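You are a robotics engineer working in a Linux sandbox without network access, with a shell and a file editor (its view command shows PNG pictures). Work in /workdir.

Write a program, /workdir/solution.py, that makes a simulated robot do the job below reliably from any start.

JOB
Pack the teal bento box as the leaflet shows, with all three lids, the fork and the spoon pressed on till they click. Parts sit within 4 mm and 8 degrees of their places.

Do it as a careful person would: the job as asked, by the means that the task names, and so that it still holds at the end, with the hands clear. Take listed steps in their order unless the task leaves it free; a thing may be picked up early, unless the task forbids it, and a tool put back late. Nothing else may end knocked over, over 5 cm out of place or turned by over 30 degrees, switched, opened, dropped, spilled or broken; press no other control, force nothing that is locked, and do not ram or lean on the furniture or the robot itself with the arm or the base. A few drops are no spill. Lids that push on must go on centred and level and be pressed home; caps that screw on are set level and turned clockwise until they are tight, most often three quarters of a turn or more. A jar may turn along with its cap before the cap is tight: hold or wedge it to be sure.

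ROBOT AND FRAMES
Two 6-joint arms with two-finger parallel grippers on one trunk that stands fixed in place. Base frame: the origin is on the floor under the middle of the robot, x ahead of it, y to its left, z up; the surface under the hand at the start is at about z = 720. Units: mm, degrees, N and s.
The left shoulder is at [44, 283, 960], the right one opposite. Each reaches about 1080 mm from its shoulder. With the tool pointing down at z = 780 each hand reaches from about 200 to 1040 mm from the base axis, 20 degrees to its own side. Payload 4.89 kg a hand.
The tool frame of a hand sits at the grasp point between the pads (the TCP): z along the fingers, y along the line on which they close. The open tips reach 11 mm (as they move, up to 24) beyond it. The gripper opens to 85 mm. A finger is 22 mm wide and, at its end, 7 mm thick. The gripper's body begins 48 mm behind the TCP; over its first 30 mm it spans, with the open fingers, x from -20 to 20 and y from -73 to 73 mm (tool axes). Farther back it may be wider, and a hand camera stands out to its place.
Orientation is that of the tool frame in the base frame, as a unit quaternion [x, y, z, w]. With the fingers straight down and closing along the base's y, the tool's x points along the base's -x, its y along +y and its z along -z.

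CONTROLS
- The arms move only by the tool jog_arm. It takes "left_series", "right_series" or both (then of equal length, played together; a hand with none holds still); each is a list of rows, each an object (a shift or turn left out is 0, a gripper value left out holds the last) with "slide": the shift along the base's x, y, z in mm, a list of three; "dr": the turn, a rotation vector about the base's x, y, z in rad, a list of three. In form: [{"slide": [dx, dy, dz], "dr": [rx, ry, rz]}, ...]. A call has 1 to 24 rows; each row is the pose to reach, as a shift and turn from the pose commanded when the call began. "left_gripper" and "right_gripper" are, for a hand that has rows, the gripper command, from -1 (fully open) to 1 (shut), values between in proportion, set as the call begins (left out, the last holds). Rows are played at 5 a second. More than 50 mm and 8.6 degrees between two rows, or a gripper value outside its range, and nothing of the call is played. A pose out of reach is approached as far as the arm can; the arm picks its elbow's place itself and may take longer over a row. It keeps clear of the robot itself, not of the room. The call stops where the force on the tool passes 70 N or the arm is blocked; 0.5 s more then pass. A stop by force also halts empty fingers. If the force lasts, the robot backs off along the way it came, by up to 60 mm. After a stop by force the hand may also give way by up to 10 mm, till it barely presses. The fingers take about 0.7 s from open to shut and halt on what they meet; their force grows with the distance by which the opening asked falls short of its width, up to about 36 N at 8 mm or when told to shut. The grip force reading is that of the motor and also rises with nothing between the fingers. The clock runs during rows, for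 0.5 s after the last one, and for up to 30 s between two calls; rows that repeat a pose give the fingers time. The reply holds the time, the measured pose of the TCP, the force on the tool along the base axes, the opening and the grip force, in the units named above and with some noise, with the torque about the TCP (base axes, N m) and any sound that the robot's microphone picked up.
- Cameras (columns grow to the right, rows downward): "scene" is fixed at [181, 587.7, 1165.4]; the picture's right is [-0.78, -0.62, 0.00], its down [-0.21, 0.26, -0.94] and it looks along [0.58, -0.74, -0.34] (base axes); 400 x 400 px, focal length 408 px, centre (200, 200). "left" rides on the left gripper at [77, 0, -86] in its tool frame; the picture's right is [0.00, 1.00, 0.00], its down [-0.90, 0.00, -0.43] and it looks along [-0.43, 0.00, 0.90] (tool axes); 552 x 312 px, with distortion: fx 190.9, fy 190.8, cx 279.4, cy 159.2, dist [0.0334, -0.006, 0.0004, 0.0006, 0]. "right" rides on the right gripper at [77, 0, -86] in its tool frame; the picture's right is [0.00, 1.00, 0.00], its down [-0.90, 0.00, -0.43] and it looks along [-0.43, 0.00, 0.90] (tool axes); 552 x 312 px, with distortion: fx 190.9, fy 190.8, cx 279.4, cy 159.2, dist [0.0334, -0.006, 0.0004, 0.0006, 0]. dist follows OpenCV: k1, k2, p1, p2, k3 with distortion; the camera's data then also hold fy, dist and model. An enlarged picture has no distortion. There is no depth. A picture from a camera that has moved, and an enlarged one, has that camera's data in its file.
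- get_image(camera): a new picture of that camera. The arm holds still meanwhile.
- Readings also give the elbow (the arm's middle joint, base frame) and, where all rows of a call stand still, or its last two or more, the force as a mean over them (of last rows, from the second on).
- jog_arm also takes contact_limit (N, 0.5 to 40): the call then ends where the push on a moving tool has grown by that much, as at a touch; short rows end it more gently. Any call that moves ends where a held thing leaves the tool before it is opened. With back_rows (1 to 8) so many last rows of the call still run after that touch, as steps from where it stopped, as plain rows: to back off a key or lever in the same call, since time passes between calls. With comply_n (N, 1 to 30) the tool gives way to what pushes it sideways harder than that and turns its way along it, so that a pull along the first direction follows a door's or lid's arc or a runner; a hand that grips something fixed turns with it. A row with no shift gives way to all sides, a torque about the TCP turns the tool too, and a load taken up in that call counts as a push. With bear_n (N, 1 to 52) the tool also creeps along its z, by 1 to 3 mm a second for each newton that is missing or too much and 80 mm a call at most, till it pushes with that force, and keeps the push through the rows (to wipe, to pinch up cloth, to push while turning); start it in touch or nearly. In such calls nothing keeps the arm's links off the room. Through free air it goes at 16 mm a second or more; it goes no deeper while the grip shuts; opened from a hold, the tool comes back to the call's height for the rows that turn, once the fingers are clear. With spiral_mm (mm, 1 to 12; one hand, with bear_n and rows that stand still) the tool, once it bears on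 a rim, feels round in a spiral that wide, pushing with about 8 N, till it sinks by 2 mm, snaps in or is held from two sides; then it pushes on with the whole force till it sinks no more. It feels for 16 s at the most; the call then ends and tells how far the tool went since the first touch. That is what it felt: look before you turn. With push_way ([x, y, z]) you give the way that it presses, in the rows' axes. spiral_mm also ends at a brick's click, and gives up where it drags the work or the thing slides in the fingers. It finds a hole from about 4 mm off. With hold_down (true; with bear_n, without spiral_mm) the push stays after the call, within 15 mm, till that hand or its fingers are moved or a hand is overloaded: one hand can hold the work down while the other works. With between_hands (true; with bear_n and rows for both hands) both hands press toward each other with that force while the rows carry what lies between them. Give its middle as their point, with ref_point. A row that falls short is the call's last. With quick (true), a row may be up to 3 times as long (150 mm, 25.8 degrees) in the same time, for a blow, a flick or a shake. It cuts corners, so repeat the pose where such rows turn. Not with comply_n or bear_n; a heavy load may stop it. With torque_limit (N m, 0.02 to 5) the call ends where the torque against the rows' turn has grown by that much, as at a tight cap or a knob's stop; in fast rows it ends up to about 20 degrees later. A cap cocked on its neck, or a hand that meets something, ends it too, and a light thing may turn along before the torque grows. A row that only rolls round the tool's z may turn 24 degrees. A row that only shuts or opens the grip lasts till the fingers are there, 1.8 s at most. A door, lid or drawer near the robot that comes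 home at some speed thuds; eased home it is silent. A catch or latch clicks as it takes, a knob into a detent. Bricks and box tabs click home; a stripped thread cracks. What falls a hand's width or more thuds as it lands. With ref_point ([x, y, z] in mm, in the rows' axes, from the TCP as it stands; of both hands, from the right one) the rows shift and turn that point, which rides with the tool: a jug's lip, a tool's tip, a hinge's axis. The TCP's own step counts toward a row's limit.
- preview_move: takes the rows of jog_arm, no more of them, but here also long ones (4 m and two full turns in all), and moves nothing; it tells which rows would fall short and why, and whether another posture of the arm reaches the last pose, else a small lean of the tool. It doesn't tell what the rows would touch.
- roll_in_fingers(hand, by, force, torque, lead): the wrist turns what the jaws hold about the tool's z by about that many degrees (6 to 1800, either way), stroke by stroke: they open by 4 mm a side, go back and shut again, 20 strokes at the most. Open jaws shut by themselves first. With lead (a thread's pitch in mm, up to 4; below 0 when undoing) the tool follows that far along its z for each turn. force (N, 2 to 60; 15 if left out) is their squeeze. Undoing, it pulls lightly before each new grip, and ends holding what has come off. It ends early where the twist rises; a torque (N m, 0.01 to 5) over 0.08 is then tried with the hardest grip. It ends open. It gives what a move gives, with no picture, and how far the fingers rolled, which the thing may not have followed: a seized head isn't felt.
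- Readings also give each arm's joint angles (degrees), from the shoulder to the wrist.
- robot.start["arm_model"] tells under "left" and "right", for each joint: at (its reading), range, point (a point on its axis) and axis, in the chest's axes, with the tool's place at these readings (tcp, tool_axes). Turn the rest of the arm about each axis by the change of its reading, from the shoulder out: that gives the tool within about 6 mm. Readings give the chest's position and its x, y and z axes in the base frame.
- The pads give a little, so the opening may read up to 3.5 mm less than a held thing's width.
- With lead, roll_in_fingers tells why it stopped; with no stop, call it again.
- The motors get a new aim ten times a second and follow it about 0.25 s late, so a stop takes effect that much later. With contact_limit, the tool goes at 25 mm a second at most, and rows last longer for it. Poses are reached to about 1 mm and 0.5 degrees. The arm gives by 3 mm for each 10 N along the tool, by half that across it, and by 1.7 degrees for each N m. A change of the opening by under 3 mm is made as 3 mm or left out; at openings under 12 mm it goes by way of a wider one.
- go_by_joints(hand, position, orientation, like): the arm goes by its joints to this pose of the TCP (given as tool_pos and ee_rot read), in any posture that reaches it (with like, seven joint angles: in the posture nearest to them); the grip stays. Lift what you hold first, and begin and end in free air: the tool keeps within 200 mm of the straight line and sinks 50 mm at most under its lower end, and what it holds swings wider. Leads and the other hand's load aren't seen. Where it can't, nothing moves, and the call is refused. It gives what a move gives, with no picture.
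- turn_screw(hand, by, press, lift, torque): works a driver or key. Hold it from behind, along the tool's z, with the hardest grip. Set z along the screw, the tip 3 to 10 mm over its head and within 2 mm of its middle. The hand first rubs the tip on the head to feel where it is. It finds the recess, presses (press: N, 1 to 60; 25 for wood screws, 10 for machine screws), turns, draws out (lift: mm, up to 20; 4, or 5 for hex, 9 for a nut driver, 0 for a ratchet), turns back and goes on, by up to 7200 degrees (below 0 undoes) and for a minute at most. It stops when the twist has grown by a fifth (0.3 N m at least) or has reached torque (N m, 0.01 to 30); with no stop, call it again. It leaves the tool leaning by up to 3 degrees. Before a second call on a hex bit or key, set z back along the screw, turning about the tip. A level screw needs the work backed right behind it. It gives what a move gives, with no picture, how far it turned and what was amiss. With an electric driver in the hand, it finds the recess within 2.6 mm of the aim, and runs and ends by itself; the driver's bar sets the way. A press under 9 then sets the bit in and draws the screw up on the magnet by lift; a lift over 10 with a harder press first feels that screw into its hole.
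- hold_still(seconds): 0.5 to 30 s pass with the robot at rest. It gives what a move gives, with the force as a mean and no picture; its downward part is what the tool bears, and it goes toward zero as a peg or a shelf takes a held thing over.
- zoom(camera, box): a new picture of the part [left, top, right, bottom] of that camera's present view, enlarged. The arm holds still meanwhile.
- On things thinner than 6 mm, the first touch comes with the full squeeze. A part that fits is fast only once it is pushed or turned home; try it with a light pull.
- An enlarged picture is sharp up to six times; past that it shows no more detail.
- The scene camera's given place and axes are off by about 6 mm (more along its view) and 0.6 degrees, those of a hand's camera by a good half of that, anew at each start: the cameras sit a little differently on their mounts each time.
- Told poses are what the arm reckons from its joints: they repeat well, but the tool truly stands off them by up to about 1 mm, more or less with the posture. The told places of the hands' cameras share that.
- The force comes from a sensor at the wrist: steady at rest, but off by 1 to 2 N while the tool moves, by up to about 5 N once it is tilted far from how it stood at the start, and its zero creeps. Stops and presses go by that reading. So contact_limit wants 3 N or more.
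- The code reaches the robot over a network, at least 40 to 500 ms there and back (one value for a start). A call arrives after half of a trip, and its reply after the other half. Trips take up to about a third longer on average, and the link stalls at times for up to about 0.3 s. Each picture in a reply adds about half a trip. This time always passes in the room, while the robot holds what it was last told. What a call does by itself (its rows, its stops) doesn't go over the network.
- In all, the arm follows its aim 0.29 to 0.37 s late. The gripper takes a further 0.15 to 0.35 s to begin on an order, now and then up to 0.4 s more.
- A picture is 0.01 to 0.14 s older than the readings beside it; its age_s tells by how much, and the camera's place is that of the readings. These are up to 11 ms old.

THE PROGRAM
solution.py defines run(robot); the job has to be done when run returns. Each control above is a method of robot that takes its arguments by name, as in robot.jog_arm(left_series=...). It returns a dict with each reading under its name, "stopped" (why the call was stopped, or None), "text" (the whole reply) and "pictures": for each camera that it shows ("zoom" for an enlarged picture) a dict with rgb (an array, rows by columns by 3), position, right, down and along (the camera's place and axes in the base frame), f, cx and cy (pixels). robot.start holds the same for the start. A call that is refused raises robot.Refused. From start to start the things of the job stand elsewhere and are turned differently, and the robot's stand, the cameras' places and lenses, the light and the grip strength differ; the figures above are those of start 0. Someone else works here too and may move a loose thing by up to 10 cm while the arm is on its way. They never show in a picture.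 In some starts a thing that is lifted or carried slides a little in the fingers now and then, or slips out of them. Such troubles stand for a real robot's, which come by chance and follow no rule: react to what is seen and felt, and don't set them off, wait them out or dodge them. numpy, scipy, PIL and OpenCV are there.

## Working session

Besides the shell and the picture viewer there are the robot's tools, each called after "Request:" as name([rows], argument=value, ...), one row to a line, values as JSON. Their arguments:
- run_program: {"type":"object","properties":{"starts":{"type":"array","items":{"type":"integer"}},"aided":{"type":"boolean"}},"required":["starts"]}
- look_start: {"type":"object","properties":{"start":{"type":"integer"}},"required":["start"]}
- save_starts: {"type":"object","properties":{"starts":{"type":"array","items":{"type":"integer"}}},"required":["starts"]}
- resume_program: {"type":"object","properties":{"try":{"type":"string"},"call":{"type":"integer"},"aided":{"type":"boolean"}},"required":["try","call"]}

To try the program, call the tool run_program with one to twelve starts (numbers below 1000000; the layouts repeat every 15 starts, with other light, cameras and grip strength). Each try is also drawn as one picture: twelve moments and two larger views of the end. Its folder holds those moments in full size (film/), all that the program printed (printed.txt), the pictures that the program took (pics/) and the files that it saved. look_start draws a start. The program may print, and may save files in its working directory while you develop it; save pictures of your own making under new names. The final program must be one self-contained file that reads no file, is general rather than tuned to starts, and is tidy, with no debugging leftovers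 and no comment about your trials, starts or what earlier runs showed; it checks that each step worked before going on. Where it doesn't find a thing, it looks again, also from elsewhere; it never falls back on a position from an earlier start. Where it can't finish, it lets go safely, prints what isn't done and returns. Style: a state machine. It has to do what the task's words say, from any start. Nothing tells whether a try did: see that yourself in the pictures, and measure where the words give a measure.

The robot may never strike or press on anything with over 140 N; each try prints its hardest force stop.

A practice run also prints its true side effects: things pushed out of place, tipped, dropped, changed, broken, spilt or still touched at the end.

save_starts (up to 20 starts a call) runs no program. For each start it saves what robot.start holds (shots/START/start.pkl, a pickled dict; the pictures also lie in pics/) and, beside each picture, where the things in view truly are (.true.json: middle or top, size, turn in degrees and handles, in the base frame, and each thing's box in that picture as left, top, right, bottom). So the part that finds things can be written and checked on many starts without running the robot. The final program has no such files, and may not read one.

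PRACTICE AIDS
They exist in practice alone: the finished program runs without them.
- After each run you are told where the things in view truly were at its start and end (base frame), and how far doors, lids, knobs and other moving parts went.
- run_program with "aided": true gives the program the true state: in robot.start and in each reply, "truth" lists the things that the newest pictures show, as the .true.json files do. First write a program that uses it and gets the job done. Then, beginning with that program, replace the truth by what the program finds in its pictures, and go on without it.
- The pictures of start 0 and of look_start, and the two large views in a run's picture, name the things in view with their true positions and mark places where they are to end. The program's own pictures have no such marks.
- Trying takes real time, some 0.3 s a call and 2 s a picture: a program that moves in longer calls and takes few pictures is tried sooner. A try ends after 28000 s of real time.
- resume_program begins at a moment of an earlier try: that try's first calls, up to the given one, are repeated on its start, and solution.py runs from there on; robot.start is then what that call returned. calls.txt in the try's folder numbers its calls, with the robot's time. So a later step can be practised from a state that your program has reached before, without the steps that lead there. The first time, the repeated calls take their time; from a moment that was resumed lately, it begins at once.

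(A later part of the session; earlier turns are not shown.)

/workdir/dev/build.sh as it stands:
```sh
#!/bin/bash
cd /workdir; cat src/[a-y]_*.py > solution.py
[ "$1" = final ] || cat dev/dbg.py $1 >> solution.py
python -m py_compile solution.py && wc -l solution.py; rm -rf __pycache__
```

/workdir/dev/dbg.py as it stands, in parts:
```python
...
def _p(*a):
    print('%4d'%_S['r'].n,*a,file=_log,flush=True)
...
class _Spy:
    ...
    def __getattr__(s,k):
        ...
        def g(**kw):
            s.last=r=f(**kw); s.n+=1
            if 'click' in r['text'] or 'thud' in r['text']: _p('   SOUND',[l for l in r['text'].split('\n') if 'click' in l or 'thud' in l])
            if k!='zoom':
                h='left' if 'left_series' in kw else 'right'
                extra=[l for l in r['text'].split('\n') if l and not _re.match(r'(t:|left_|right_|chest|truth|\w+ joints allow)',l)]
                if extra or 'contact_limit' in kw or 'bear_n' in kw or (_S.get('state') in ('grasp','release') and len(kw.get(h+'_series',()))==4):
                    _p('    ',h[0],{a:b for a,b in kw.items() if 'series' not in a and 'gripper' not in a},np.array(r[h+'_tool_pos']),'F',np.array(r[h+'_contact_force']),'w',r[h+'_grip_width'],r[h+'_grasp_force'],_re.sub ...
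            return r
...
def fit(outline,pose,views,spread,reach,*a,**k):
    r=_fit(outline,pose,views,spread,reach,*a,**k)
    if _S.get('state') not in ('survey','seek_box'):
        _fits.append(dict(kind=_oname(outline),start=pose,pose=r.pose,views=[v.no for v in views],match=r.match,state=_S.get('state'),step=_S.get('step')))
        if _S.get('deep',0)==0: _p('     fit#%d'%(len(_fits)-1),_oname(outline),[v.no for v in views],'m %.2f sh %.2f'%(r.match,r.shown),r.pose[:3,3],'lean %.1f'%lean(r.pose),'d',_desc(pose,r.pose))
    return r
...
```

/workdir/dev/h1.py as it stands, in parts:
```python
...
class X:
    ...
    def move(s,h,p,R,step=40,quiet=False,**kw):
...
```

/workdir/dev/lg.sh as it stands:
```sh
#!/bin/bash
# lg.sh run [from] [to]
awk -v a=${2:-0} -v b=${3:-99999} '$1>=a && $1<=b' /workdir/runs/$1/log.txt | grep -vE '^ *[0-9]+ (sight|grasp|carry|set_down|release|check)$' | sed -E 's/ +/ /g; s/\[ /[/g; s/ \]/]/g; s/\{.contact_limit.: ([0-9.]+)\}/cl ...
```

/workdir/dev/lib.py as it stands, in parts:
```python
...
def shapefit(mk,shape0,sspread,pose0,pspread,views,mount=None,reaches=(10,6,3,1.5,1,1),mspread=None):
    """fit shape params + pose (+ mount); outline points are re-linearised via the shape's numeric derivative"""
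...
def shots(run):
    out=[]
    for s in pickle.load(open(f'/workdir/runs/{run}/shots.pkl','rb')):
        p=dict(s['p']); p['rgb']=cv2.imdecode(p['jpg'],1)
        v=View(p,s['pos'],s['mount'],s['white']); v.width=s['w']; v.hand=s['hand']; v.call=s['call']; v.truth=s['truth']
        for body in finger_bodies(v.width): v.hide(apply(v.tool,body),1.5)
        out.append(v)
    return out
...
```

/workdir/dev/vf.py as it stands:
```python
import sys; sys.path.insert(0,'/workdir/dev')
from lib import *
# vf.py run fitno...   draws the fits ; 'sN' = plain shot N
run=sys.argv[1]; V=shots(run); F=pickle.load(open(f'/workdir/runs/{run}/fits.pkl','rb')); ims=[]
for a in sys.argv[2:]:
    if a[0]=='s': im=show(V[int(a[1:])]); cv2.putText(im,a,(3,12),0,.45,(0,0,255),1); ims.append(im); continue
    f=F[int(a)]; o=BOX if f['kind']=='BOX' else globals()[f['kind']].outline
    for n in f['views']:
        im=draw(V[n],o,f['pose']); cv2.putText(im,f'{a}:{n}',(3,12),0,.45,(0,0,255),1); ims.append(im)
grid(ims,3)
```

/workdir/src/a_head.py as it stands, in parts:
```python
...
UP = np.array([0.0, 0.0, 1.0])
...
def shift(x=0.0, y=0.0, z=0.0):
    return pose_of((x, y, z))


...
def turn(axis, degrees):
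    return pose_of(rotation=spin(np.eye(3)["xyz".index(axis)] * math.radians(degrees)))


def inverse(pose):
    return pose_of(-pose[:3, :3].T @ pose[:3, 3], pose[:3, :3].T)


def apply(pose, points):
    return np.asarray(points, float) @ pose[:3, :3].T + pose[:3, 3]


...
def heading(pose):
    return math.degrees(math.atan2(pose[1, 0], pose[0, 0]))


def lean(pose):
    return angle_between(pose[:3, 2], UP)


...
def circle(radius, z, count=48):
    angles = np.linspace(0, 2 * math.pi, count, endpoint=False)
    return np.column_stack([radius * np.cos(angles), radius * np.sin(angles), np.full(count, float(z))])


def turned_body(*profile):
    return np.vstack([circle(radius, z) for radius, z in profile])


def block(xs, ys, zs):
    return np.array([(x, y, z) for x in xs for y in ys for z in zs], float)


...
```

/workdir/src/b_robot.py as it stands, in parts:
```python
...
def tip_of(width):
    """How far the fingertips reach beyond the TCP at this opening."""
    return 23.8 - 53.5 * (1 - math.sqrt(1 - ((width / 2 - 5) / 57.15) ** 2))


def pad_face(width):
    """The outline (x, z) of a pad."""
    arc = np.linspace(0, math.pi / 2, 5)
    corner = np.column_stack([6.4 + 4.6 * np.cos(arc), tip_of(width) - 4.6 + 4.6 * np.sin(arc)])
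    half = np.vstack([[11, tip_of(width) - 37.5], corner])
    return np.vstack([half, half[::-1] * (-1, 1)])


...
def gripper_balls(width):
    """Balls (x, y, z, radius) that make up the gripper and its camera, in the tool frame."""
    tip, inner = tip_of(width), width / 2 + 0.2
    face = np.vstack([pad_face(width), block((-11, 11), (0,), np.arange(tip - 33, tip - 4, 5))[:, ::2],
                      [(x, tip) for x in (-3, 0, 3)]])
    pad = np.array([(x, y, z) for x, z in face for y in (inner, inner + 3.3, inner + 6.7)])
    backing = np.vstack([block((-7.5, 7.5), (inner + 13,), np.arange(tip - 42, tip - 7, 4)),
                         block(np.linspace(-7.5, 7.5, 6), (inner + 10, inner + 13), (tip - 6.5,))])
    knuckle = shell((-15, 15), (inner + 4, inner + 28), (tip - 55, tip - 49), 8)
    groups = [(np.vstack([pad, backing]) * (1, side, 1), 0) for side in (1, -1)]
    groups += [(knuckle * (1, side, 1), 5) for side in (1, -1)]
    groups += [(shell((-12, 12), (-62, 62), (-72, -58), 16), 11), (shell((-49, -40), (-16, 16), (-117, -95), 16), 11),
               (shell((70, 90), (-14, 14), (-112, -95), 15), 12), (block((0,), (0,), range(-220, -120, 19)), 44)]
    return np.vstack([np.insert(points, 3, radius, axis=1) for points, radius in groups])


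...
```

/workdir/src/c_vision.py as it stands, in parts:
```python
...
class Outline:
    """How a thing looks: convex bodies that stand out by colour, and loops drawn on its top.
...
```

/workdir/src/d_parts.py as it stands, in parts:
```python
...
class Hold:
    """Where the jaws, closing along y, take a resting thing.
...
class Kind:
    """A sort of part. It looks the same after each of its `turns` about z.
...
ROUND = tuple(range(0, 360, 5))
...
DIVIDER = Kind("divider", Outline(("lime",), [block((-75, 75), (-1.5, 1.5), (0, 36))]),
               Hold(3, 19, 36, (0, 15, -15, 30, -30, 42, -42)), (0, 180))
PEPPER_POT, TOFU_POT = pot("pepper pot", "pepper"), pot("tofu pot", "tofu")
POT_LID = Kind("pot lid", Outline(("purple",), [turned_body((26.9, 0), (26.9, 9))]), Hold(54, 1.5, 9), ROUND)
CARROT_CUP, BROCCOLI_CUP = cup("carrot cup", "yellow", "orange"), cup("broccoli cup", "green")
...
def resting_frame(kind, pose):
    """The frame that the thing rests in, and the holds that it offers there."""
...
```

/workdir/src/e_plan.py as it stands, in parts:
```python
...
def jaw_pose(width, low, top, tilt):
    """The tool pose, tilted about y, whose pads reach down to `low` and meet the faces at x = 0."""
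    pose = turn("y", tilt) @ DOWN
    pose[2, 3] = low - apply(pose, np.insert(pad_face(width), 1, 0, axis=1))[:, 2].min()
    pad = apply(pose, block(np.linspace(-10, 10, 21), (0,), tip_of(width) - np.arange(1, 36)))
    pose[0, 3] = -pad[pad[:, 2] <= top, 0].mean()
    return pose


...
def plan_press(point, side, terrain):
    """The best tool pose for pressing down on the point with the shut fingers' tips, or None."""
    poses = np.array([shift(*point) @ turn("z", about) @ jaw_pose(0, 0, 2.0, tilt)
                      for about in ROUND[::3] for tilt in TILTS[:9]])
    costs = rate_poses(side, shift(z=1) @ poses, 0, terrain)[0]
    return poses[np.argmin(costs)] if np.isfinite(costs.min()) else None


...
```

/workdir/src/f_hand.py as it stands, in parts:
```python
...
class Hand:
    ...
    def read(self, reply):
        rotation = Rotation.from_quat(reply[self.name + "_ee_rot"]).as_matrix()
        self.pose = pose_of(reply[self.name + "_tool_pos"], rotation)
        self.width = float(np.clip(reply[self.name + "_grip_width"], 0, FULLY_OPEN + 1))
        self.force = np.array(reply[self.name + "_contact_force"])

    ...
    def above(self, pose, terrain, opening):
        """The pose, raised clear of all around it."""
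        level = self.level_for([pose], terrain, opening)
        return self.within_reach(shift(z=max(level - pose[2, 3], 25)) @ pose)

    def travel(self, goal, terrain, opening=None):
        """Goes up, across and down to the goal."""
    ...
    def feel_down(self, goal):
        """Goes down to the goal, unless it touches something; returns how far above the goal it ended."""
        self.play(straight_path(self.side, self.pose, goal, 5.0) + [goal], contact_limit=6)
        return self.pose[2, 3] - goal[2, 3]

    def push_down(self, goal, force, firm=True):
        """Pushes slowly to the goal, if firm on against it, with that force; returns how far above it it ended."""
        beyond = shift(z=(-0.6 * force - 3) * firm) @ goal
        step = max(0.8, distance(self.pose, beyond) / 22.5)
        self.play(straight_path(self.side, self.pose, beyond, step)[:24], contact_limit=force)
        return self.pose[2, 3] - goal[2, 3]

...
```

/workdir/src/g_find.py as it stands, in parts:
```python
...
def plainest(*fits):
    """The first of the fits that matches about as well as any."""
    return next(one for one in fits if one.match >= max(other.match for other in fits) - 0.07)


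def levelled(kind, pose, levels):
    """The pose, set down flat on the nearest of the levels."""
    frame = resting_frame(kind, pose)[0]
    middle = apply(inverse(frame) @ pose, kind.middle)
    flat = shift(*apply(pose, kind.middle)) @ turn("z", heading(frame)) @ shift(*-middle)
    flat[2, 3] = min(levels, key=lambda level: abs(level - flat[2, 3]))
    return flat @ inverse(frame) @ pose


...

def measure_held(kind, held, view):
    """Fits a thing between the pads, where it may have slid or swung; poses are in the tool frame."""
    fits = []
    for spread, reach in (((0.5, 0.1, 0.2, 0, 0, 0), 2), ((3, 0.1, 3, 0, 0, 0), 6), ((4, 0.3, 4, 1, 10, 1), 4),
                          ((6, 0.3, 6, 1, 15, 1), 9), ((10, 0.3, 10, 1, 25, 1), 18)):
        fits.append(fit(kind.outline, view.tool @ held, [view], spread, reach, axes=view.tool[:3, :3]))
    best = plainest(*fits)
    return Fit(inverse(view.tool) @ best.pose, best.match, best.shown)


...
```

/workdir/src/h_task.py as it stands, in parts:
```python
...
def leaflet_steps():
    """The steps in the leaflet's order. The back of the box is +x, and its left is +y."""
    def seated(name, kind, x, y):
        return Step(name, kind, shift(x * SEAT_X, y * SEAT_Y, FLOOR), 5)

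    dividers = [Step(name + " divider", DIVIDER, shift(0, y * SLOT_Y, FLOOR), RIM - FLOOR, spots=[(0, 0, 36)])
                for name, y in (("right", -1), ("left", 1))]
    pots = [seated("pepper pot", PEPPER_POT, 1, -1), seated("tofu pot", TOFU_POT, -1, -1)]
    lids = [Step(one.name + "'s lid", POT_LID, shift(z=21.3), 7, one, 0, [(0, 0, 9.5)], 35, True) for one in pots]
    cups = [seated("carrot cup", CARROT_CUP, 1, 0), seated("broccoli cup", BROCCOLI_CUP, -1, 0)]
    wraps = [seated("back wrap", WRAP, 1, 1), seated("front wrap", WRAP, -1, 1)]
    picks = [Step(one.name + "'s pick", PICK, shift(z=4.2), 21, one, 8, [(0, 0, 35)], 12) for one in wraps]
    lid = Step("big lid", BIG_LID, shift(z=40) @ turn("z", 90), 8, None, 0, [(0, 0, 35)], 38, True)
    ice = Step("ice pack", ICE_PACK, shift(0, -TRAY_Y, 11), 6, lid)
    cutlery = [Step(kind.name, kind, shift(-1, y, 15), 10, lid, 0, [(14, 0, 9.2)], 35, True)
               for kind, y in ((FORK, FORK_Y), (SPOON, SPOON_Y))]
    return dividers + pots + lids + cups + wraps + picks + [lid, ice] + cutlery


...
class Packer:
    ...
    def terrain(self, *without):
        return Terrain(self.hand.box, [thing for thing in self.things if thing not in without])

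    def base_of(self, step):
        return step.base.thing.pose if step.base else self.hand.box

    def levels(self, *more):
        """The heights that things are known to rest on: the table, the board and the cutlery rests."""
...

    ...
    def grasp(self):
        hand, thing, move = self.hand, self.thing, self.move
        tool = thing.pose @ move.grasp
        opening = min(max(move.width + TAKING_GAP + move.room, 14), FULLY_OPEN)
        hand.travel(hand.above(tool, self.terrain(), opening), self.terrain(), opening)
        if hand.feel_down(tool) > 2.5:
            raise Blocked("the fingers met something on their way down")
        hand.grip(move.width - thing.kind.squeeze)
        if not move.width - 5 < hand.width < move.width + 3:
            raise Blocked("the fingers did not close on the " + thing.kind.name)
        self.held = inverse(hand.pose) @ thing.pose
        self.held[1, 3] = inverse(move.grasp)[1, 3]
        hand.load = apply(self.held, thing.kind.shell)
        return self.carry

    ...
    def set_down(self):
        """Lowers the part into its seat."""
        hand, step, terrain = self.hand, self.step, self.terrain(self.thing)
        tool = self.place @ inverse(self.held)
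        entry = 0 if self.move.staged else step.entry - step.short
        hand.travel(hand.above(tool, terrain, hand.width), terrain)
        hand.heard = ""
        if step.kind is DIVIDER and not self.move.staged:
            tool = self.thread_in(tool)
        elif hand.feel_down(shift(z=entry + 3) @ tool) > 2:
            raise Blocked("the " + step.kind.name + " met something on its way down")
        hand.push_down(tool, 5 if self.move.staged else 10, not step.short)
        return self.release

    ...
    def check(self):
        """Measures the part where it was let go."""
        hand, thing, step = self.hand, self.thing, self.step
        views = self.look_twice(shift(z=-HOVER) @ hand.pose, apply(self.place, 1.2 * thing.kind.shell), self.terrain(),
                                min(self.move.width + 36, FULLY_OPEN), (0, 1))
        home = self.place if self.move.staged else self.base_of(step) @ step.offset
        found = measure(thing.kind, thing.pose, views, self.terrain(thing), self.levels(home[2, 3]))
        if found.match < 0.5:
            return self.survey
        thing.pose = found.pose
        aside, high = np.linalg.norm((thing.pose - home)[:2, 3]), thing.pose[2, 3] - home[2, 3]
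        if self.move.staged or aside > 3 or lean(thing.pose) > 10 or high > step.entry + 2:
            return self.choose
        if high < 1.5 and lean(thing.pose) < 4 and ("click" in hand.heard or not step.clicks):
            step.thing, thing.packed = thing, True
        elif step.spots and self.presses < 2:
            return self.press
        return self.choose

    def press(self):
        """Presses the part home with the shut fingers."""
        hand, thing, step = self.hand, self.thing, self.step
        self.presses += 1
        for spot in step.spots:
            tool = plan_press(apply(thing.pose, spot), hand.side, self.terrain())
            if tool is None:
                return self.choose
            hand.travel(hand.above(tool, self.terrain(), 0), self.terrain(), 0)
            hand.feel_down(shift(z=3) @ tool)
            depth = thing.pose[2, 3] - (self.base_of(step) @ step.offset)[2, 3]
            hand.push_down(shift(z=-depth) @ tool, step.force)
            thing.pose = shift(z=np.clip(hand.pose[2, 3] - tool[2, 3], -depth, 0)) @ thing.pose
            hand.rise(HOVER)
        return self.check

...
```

```bash
cd /workdir && dev/lg.sh 017_start1 57 125 | cut -c1-420 | grep -vE "cl6|cl10| w [0-9.]+ [0-9.]+ $" | head -30; grep found runs/017_start1/log.txt | head -2 | cut -c1-520; python dev/vf.py 017_start6 76 114 125 36 s22 s23
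```

```text
 57 l [843.3 142.7 831.7] F [-0.9 1. 0.] w 0.0 23.1 row 6 : the held thing left the tool
 57 !! Blocked('row 6 (left hand): the held thing left the tool; the commanded pose is now the measured one')
 57 recover
 59 survey
 78 cpu 6s
 78 found [('big li', 901, -455, 746), ('ice pa', 674, -224, 736), ('pot li', 743, 191, 736), ('pot li', 650, 43, 735), ('spoon', 687, -406, 742), ('carrot', 664, 218, 75
 79 ===== right divider try 2 L cost 6.6 w 3 room 14.0 tilt 25 24 [865.7 229.1 746.4]
 83 fit#8 measure [29, 30] m 71 79 79 *79 71 sh 0.77 [866. 229.8 728.4] lean 4.5 d [0.1 0.2 -0.] rot [3. 1. -0.2]
 88 fit#10 measure_held [31] m *100 96 96 96 96 sh 0.43 [846.8 -168.2 789.5] lean 0.2 d [-0.1 -0.1 -0.1] rot [0. -0. 0.]
 95 left at [0.2 -0.2 2.2] rot [-0.1 -0.3 0.1]
 99 fit#19 measure [32, 33] m 40 100 100 100 *99 sh 0.55 [847.5 -167. 733.3] lean 0.0 d [0. -0.2 -2.2] rot [0.1 0.3 0.2]
 99 checked [0.2 -0.4 -0.] rot [0. -0. 0.3] True -> choose
 99 ===== left divider try 1 L cost 3.7 w 3 room 14.0 tilt 18 16 [866.5 268.8 747.3]
 103 fit#20 measure [34, 35] m *78 77 75 77 79 sh 0.75 [866.3 265.2 729.3] lean 0.0 d [-0.3 -6.1 -0.2] rot [-8. 0.1 -0.]
 108 fit#25 measure_held [36] m *98 98 100 97 97 sh 0.44 [847. -93.3 789.6] lean 0.2 d [0. -0.1 0.] rot [0. 0. 0.]
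 115 left at [0.2 -0.3 0.] rot [-0.1 -0. 0.1]
 119 fit#30 measure [37, 38] m *100 100 100 99 100 sh 0.42 [848.1 -93. 733.3] lean 0.0 d [0.7 0. -0.] rot [0.1 0. 0.2]
 119 checked [0.9 -0.3 0.] rot [0. -0. 0.2] True -> choose
 120 ===== pepper pot try 1 R cost 9.4 w 47 room 14.0 tilt 23 24 [935.9 46.3 742.1]
 124 fit#35 measure [39, 40] m *94 94 94 94 94 sh 1.00 [935.5 45.2 729.4] lean 0.0 d [-0.1 -0.9 1.5] rot [0.4 -1.3 -1.1]
  48   found [('big li', 901, -455, 746), ('ice pa', 674, -224, 740), ('pot li', 744, 191, 736), ('pot li', 650, 43, 734), ('spoon', 687, -407, 742), ('carrot', 664, 218, 751), ('brocco', 863, 158, 747), ('fork', 747, -407, 742), ('pepper', 936, 46, 743), ('tofu p', 988, 177, 735), ('divide', 867, 268, 747), ('divide', 868, 231, 748), ('wrap', 822, 83, 742), ('wrap', 652, -99, 742), ('pick', 836, 37, 736), ('pick', 768, 103, 736)]
  78   found [('big li', 901, -455, 746), ('ice pa', 674, -224, 736), ('pot li', 743, 191, 736), ('pot li', 650, 43, 735), ('spoon', 687, -406, 742), ('carrot', 664, 218, 751), ('brocco', 863, 158, 746), ('fork', 747, -406, 742), ('pepper', 936, 46, 742), ('tofu p', 988, 177, 735), ('divide', 867, 228, 747), ('divide', 868, 268, 747), ('wrap', 822, 83, 742), ('wrap', 652, -99, 742), ('pick', 768, 105, 735), ('pick', 836, 39, 736)]
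```

View /tmp/m.png

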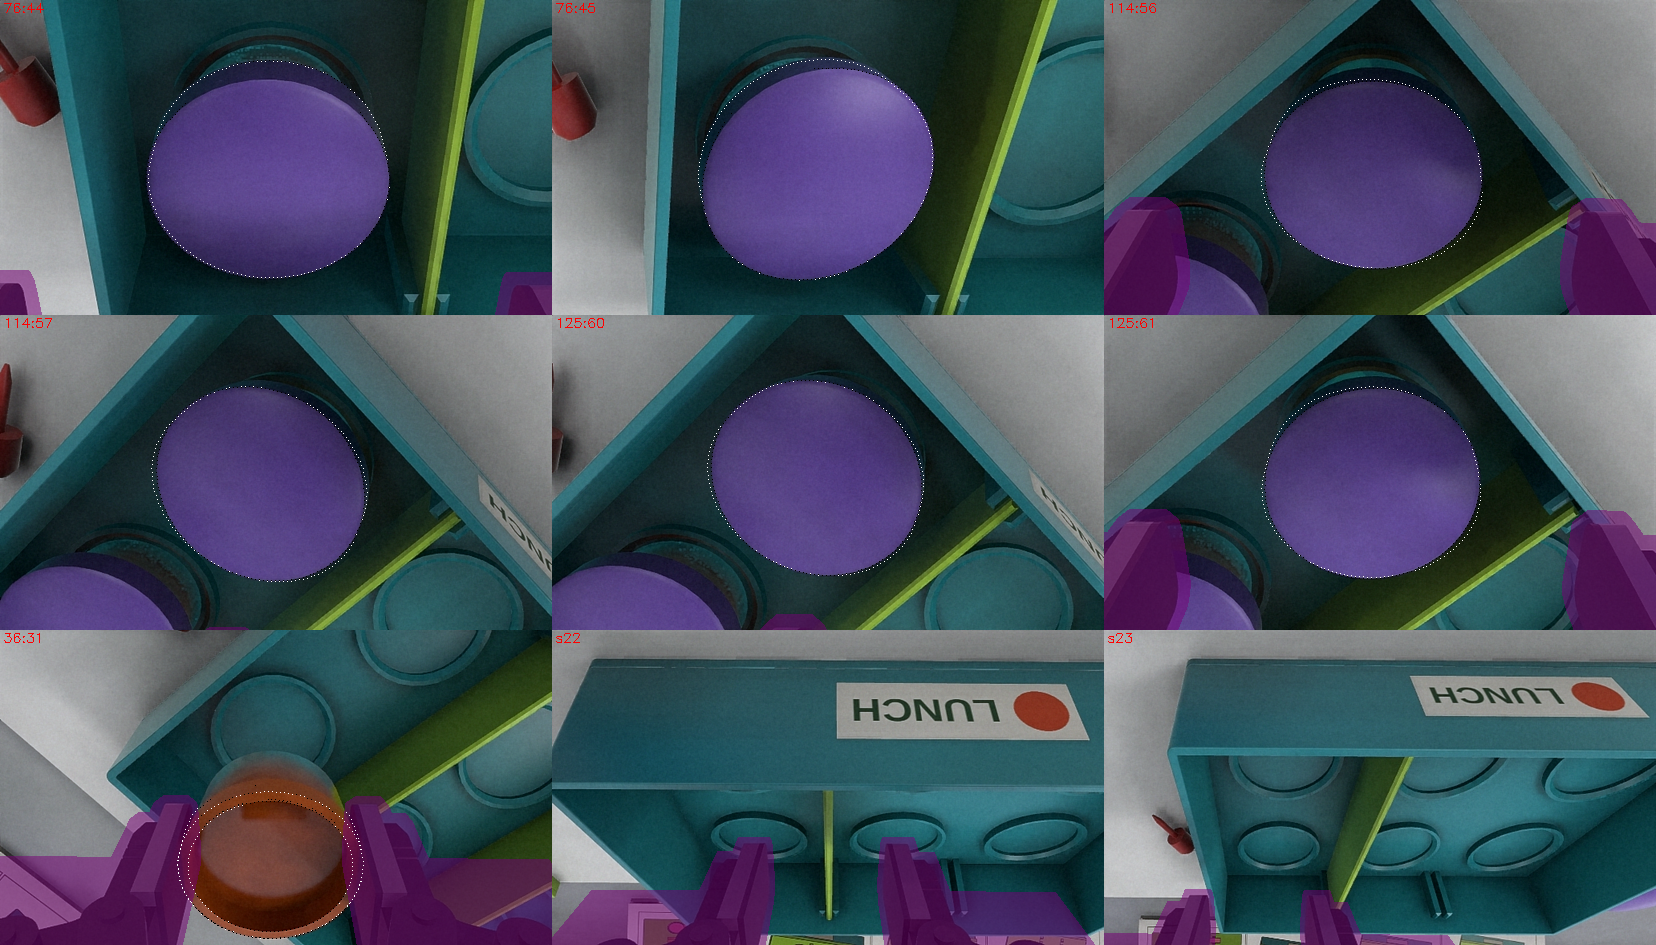

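```bash
cd /workdir && for r in runs/017_*; do echo $r; grep -E "=====|measure_held|left the tool; the c|heard" $r/log.txt | sed -E 's/ +/ /g; s/.*===== (.*) try ([0-9]) ([LR]).*tilt ([0-9]+ [0-9]+).*/\n \1 \3 \4:/; s/.*fit#([0-9]+).*\] m (.*) sh.* d (.*)/#\1 \2 \3/; s/.*(heard: [a-z]+).*/\1/; s/.*left the tool.*/DROP/' | tr -d '\n' | sed 's/ \([a-z]\+ [a-z]\+\)/\n \1/g' | grep '#\|DROP' | cut -c1-130; echo; done
```

```text
runs/017_start1
 right divider L 24 24:DROP
 right divider L 25 24:#10 *100 96 96 96 96 [-0.1 -0.1 -0.1] rot [ 0. -0. 0.]
 left divider L 18 16:#25 *98 98 100 97 97 [ 0. -0.1 0. ] rot [0. 0. 0.]
 pepper pot R 23 24:#40 *70 70 69 68 68 [-0.1 0.1 -0.1] rot [-0. 0. -0.]
 tofu pot L 15 32:#63 32 51 61 *73 57 [ 0.6 -0.1 -0.5] rot [0.7 2.8 0. ]
 tofu pot R 0 0:#75 *99 100 99 99 78 [ 0.1 -0.1 0.1] rot [-0. 0. -0.]
 pepper pot's lid R 4 0:#90 *92 96 96 96 96 [0.3 0.3 0.2] rot [ 0. -0. 0.]
 pepper pot's lid R 3 0:#111 *55 56 57 57 57 [0.3 0.4 0.1] rot [ 0. -0. -0.]

runs/017_start2
 right divider L 1 0:#5 *98 98 100 98 100 [0.1 0.1 0. ] rot [-0. 0. -0.]
 left divider L 7 0:#20 *96 98 100 100 98 [ 0.1 -0. -0. ] rot [ 0. -0. 0.]
 pepper pot L 14 16:#36 42 *76 74 75 44 [-1.2 1.4 4.1] rot [-0. -0. 0.]
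 tofu pot L 0 0:#50 *98 99 77 99 99 [ 0.3 -0.3 0.2] rot [-0. -0. -0.]
 pepper pot's lid R 3 0:#66 72 *100 100 100 100 [-0.4 -0.4 1.7] rot [0. 0. 0.]
 pepper pot's lid L 5 8:#82 73 *100 100 100 100 [-0.1 0.1 1.7] rot [ 0. -0. 0.]
 pepper pot's lid R 0 0:#96 *55 55 55 55 52 [0.7 0.8 0.2] rot [ 0. -0. -0.]

runs/017_start3
 right divider L 9 8:#5 *92 90 90 98 96 [-0. 0.1 -0. ] rot [-0. -0. -0.]
 left divider L 7 0:#20 *100 100 100 98 98 [-0.1 0. -0. ] rot [-0. -0. -0.]
 pepper pot L 16 16:#35 *81 79 79 79 77 [-0. 0. 0.] rot [-0. -0. 0.]
 tofu pot L 10 16:#50 *94 94 94 73 94 [-0.1 -0.2 0. ] rot [ 0. -0. -0.]
 pepper pot's lid R 5 0:#66 62 *100 99 99 99 [0.1 0.1 1.8] rot [ 0. -0. 0.]
 pepper pot's lid R 7 0:#84 54 54 56 *69 48 [-6.5 -7. 5.3] rot [ 12.3 -10.3 0.1]

runs/017_start5
 right divider L 25 24:#6 90 *100 95 98 100 [0.9 0. 0.4] rot [-0. 0. -0.]
 left divider L 17 16:#22 89 88 *96 96 96 [0. 0. 0.2] rot [ 0. -0. -0.4]
 pepper pot L 16 16:#35 *59 59 61 61 61 [ 0.3 -0.1 0.1] rot [-0. -0. 0.]
 pepper pot R 8 8:#50 *99 99 99 86 86 [-0. 0. 0.1] rot [ 0. -0. 0.]
 tofu pot L 25 24:#65 *72 72 54 55 56 [ 0.1 -0.1 0.1] rot [ 0. -0. 0.]
 tofu pot R 0 0:#85 *99 98 99 86 86 [ 0.1 -0.2 0.1] rot [-0. -0. 0.]
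 pepper pot's lid R 13 16:#101 66 *100 100 100 100 [-0.3 0.3 2.2] rot [ 0. -0. -0.]heard:
 snap pepper pot's lid R 16 16:#121 *59 59 59 59 59 [ 0.4 -0.5 0.3] rot [-0. -0. -0.]

runs/017_start6
 right divider R 32 32:#6 87 *95 94 94 94 [ 0.2 -0.1 1.1] rot [0. 0. 0.]
 left divider L 24 24:#20 *95 97 100 100 100 [0. 0. 0.] rot [-0. 0. -0.]
 pepper pot R 1 0:#36 38 *97 87 87 87 [-0. -0. 5.2] rot [0. 0. 0.]
 tofu pot R 3 0:#50 *99 99 97 98 94 [ 0.1 -0.2 0.1] rot [-0. -0. 0.]
 pepper pot's lid R 13 0:#65 *100 100 100 100 100 [-0.1 0.1 0.1] rot [-0. -0. -0.]heard:
 snap tofu pot's lid L 31 32:#92 73 *100 99 99 99 [-1.2 0.6 1.5] rot [-0. -0. 0.]
 tofu pot's lid R 0 0:#107 72 *97 98 97 98 [-0. -0. 1.6] rot [-0. -0. 0.]
 tofu pot's lid R 5 0:#129 66 66 *69 61 75 [0.3 0.5 0.1] rot [-0.2 -0.7 -0. ]
```

```bash
cd /workdir && cat > dev/t5.py <<'E'
import sys; sys.path.insert(0,'/workdir/dev')
from lib import *
V=shots('017_start6')
for vs,p in (((48,49),(997.9,38.8,729)),((51,52),(726.1,-4.7,729)),((53,54),(726.5,-5,729.2))):
    def mk(r,ri,zt,zs): return Outline(('purple',),[turned_body((r,0),(r,zs),(ri,zt))],[circle(ri,zt)])
    pose,sh,_,q=shapefit(mk,[26.9,26.5,9.5,9],[1,1,1,1],shift(*p),[2,2,.01,1e-5,1e-5,1e-5],[V[i] for i in vs],reaches=(2,1.5,1.2,1))
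    print(pose[:3,3],sh,q)
for vs,p in (((42,43),(934,-255.8,756.6)),((44,45),(936.1,-255.8,754.5)),((56,57),(859.6,-256,756.6)),((58,59),(859.6,-256,756.6))):
    r=fit(mk(*sh),shift(*p),[V[i] for i in vs],(3,3,3,5,5,5),3); print(r.pose[:3,3],lean(r.pose),r.match)
E
python dev/t5.py
```

```text
[997.48  38.94 729.  ] [26.55 26.82  9.4   9.66] (np.float64(0.0513834887991981), 615, 616)
[725.81  -4.47 729.  ] [26.64 26.86  9.31  9.5 ] (np.float64(0.07722247831417152), 613, 613)
[726.23  -5.18 729.2 ] [26.56 26.76  9.62  9.01] (np.float64(0.0397238663421389), 626, 627)
[ 933.83 -255.73  756.42] 0.5855395683985092 0.8991150442477877
[ 935.25 -256.17  755.27] 0.40276110899569956 0.8524822695035461
[ 860.46 -255.77  757.19] 7.381419433316877 0.6908212560386473
[ 860.   -255.56  756.82] 0.46526310576647534 0.9027027027027027
```

```bash
cd /workdir && python - <<'E'
s=open('src/d_parts.py').read()
s=s.replace('''POT_LID = Kind("pot lid", Outline(("purple",), [turned_body((26.9, 0), (26.9, 9))]), Hold(54, 1.5, 9), ROUND)''',
'''POT_LID = Kind("pot lid", Outline(("purple",), [turned_body((26.7, 0), (26.8, 9.5))], [circle(26.8, 9.5)]),
               Hold(53.6, 1.5, 9.5), ROUND)''')
open('src/d_parts.py','w').write(s)

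s=open('src/b_robot.py').read()
s=s.replace('''def pad_face(width):
    """The outline (x, z) of a pad."""
    arc = np.linspace(0, math.pi / 2, 5)
    corner = np.column_stack([6.4 + 4.6 * np.cos(arc), tip_of(width) - 4.6 + 4.6 * np.sin(arc)])
    half = np.vstack([[11, tip_of(width) - 37.5], corner])
    return np.vstack([half, half[::-1] * (-1, 1)])
''','''def pad_face(width):
    """The outline (x, z) of a pad, as it is seen."""
    arc = np.linspace(0, math.pi / 2, 5)
    corner = np.column_stack([6.4 + 4.6 * np.cos(arc), tip_of(width) - 4.6 + 4.6 * np.sin(arc)])
    half = np.vstack([[11, tip_of(width) - 37.5], corner])
    return np.vstack([half, half[::-1] * (-1, 1)])
''')
s=s.replace('''    face = np.vstack([pad_face(width), block((-11, 11), (0,), np.arange(tip - 33, tip - 4, 5))[:, ::2],
                      [(x, tip) for x in (-3, 0, 3)]])
    pad = np.array([(x, y, z) for x, z in face for y in (inner, inner + 3.3, inner + 6.7)])
''','''    layers = (inner, inner + 3.3, inner + 6.7)
    pad = np.vstack([block((-11, 11), layers, np.linspace(tip - 37, tip, 10)), block(np.linspace(-8, 8, 6), layers, (tip,))])
''')
open('src/b_robot.py','w').write(s)

s=open('src/e_plan.py').read()
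s=s.replace("pose[2, 3] = low - apply(pose, np.insert(pad_face(width), 1, 0, axis=1))[:, 2].min()","pose[2, 3] = low - apply(pose, block((-11, 11), (0,), (tip_of(width),)))[:, 2].min()")
s=s.replace("block(np.linspace(-10, 10, 21), (0,), tip_of(width) - np.arange(1, 36)))","block(np.linspace(-11, 11, 23), (0,), tip_of(width) - np.arange(0, 36)))")
s=s.replace("jaw_pose(0, 0, 2.0, tilt)","jaw_pose(0, 0, 0.2, tilt)")
open('src/e_plan.py','w').write(s)

s=open('src/g_find.py').read()
a=s.index('def levelled('); b=s.index('def measure_held')
s=s[:a]+'''def levelled(kind, pose, levels=()):
    """The pose, turned level about the thing's middle and set down on the nearest of the levels."""
    frame = resting_frame(kind, pose)[0]
    middle = apply(inverse(frame) @ pose, kind.middle)
    flat = shift(*apply(pose, kind.middle)) @ turn("z", heading(frame)) @ shift(*-middle)
    flat[2, 3] = min(levels, key=lambda level: abs(level - flat[2, 3]), default=flat[2, 3])
    return flat @ inverse(frame) @ pose


def measure(kind, pose, views, terrain, levels, reach=8.0):
    """Fits a thing near the pose: flat on one of the levels, unless it plainly lies otherwise."""
    def fit_from(start, reach, rise, tilt):
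        return fit(kind.outline, start, views, (reach, reach, rise, tilt, tilt, 10), reach, terrain)

    level = fit_from(levelled(kind, pose), reach, 4, 0)
    free = max(fit_from(level.pose, 2.4, 3, 10), fit_from(pose, 3, 3, 10), fit_from(pose, reach, reach, 10),
               key=lambda one: one.match)
    level = max(level, fit_from(levelled(kind, free.pose), 2.4, 3, 0), key=lambda one: one.match)
    return plainest(fit_from(levelled(kind, level.pose, levels), 2.4, 0, 0), level, free)


'''+s[b:]
open('src/g_find.py','w').write(s)

s=open('src/h_task.py').read()
s=s.replace("shift(z=21.3), 7, one","shift(z=22), 6, one")
s=s.replace('''        if high < 1.5 and lean(thing.pose) < 4 and ("click" in hand.heard or not step.clicks):''',
'''        clicked = "snap" in hand.heard or "click" in hand.heard
        if high < 2.5 and lean(thing.pose) < 5 and (clicked or not step.clicks or self.presses == 2):''')
s=s.replace('''            tool = plan_press(apply(thing.pose, spot), hand.side, self.terrain())
            if tool is None:
                return self.choose
            hand.travel(hand.above(tool, self.terrain(), 0), self.terrain(), 0)
            hand.feel_down(shift(z=3) @ tool)
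            depth = thing.pose[2, 3] - (self.base_of(step) @ step.offset)[2, 3]
            hand.push_down(shift(z=-depth) @ tool, step.force)
            thing.pose = shift(z=np.clip(hand.pose[2, 3] - tool[2, 3], -depth, 0)) @ thing.pose
''','''            depth = max(thing.pose[2, 3] - (self.base_of(step) @ step.offset)[2, 3], 0)
            tool = plan_press(apply(thing.pose, spot) - depth * UP, hand.side, self.terrain(thing))
            if tool is None:
                return self.choose
            hand.travel(hand.above(shift(z=depth) @ tool, self.terrain(), 0), self.terrain(), 0)
            hand.feel_down(shift(z=depth + 3) @ tool)
            thing.pose = shift(z=np.clip(hand.push_down(tool, step.force), 0, depth) - depth) @ thing.pose
''')
s=s.replace('''        hand.heard = ""
        if step.kind is DIVIDER''','''        if step.kind is DIVIDER''')
s=s.replace('''        self.held = inverse(hand.pose) @ thing.pose
''','''        self.held, hand.heard = inverse(hand.pose) @ thing.pose, ""
''')
open('src/h_task.py','w').write(s)
s=open('dev/dbg.py').read()
s=s.replace("""            if 'click' in r['text'] or 'thud' in r['text']: _p('   SOUND',[l for l in r['text'].split('\\n') if 'click' in l or 'thud' in l])
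""","""            if k=='zoom' and 'heard' in r['text']: _p('   ZOOM heard',[l for l in r['text'].split('\\n') if 'heard' in l])
""")
open('dev/dbg.py','w').write(s)
E
cat > dev/x_stop.py <<'E'
def _stop(self,name):
    if name=='survey' and not _S.get('cut'):
        _S['cut']=1
        self.steps=self.steps[6:12] if self.hand.box[1,3]>-100 else self.steps[12:]
    if name=='check' and not self.thing.packed and not self.move.staged and (self.presses>=2 or self.step.tries>=3):
        _p('  SKIP'); self.step.thing=self.thing; self.thing.packed=True; _S['skip']=1
    return self.troubles>=3 or (self.step is not None and self.step.tries>=5)
_S['stop']=_stop
E
dev/build.sh dev/x_stop.py
```

```text
1524 solution.py
```

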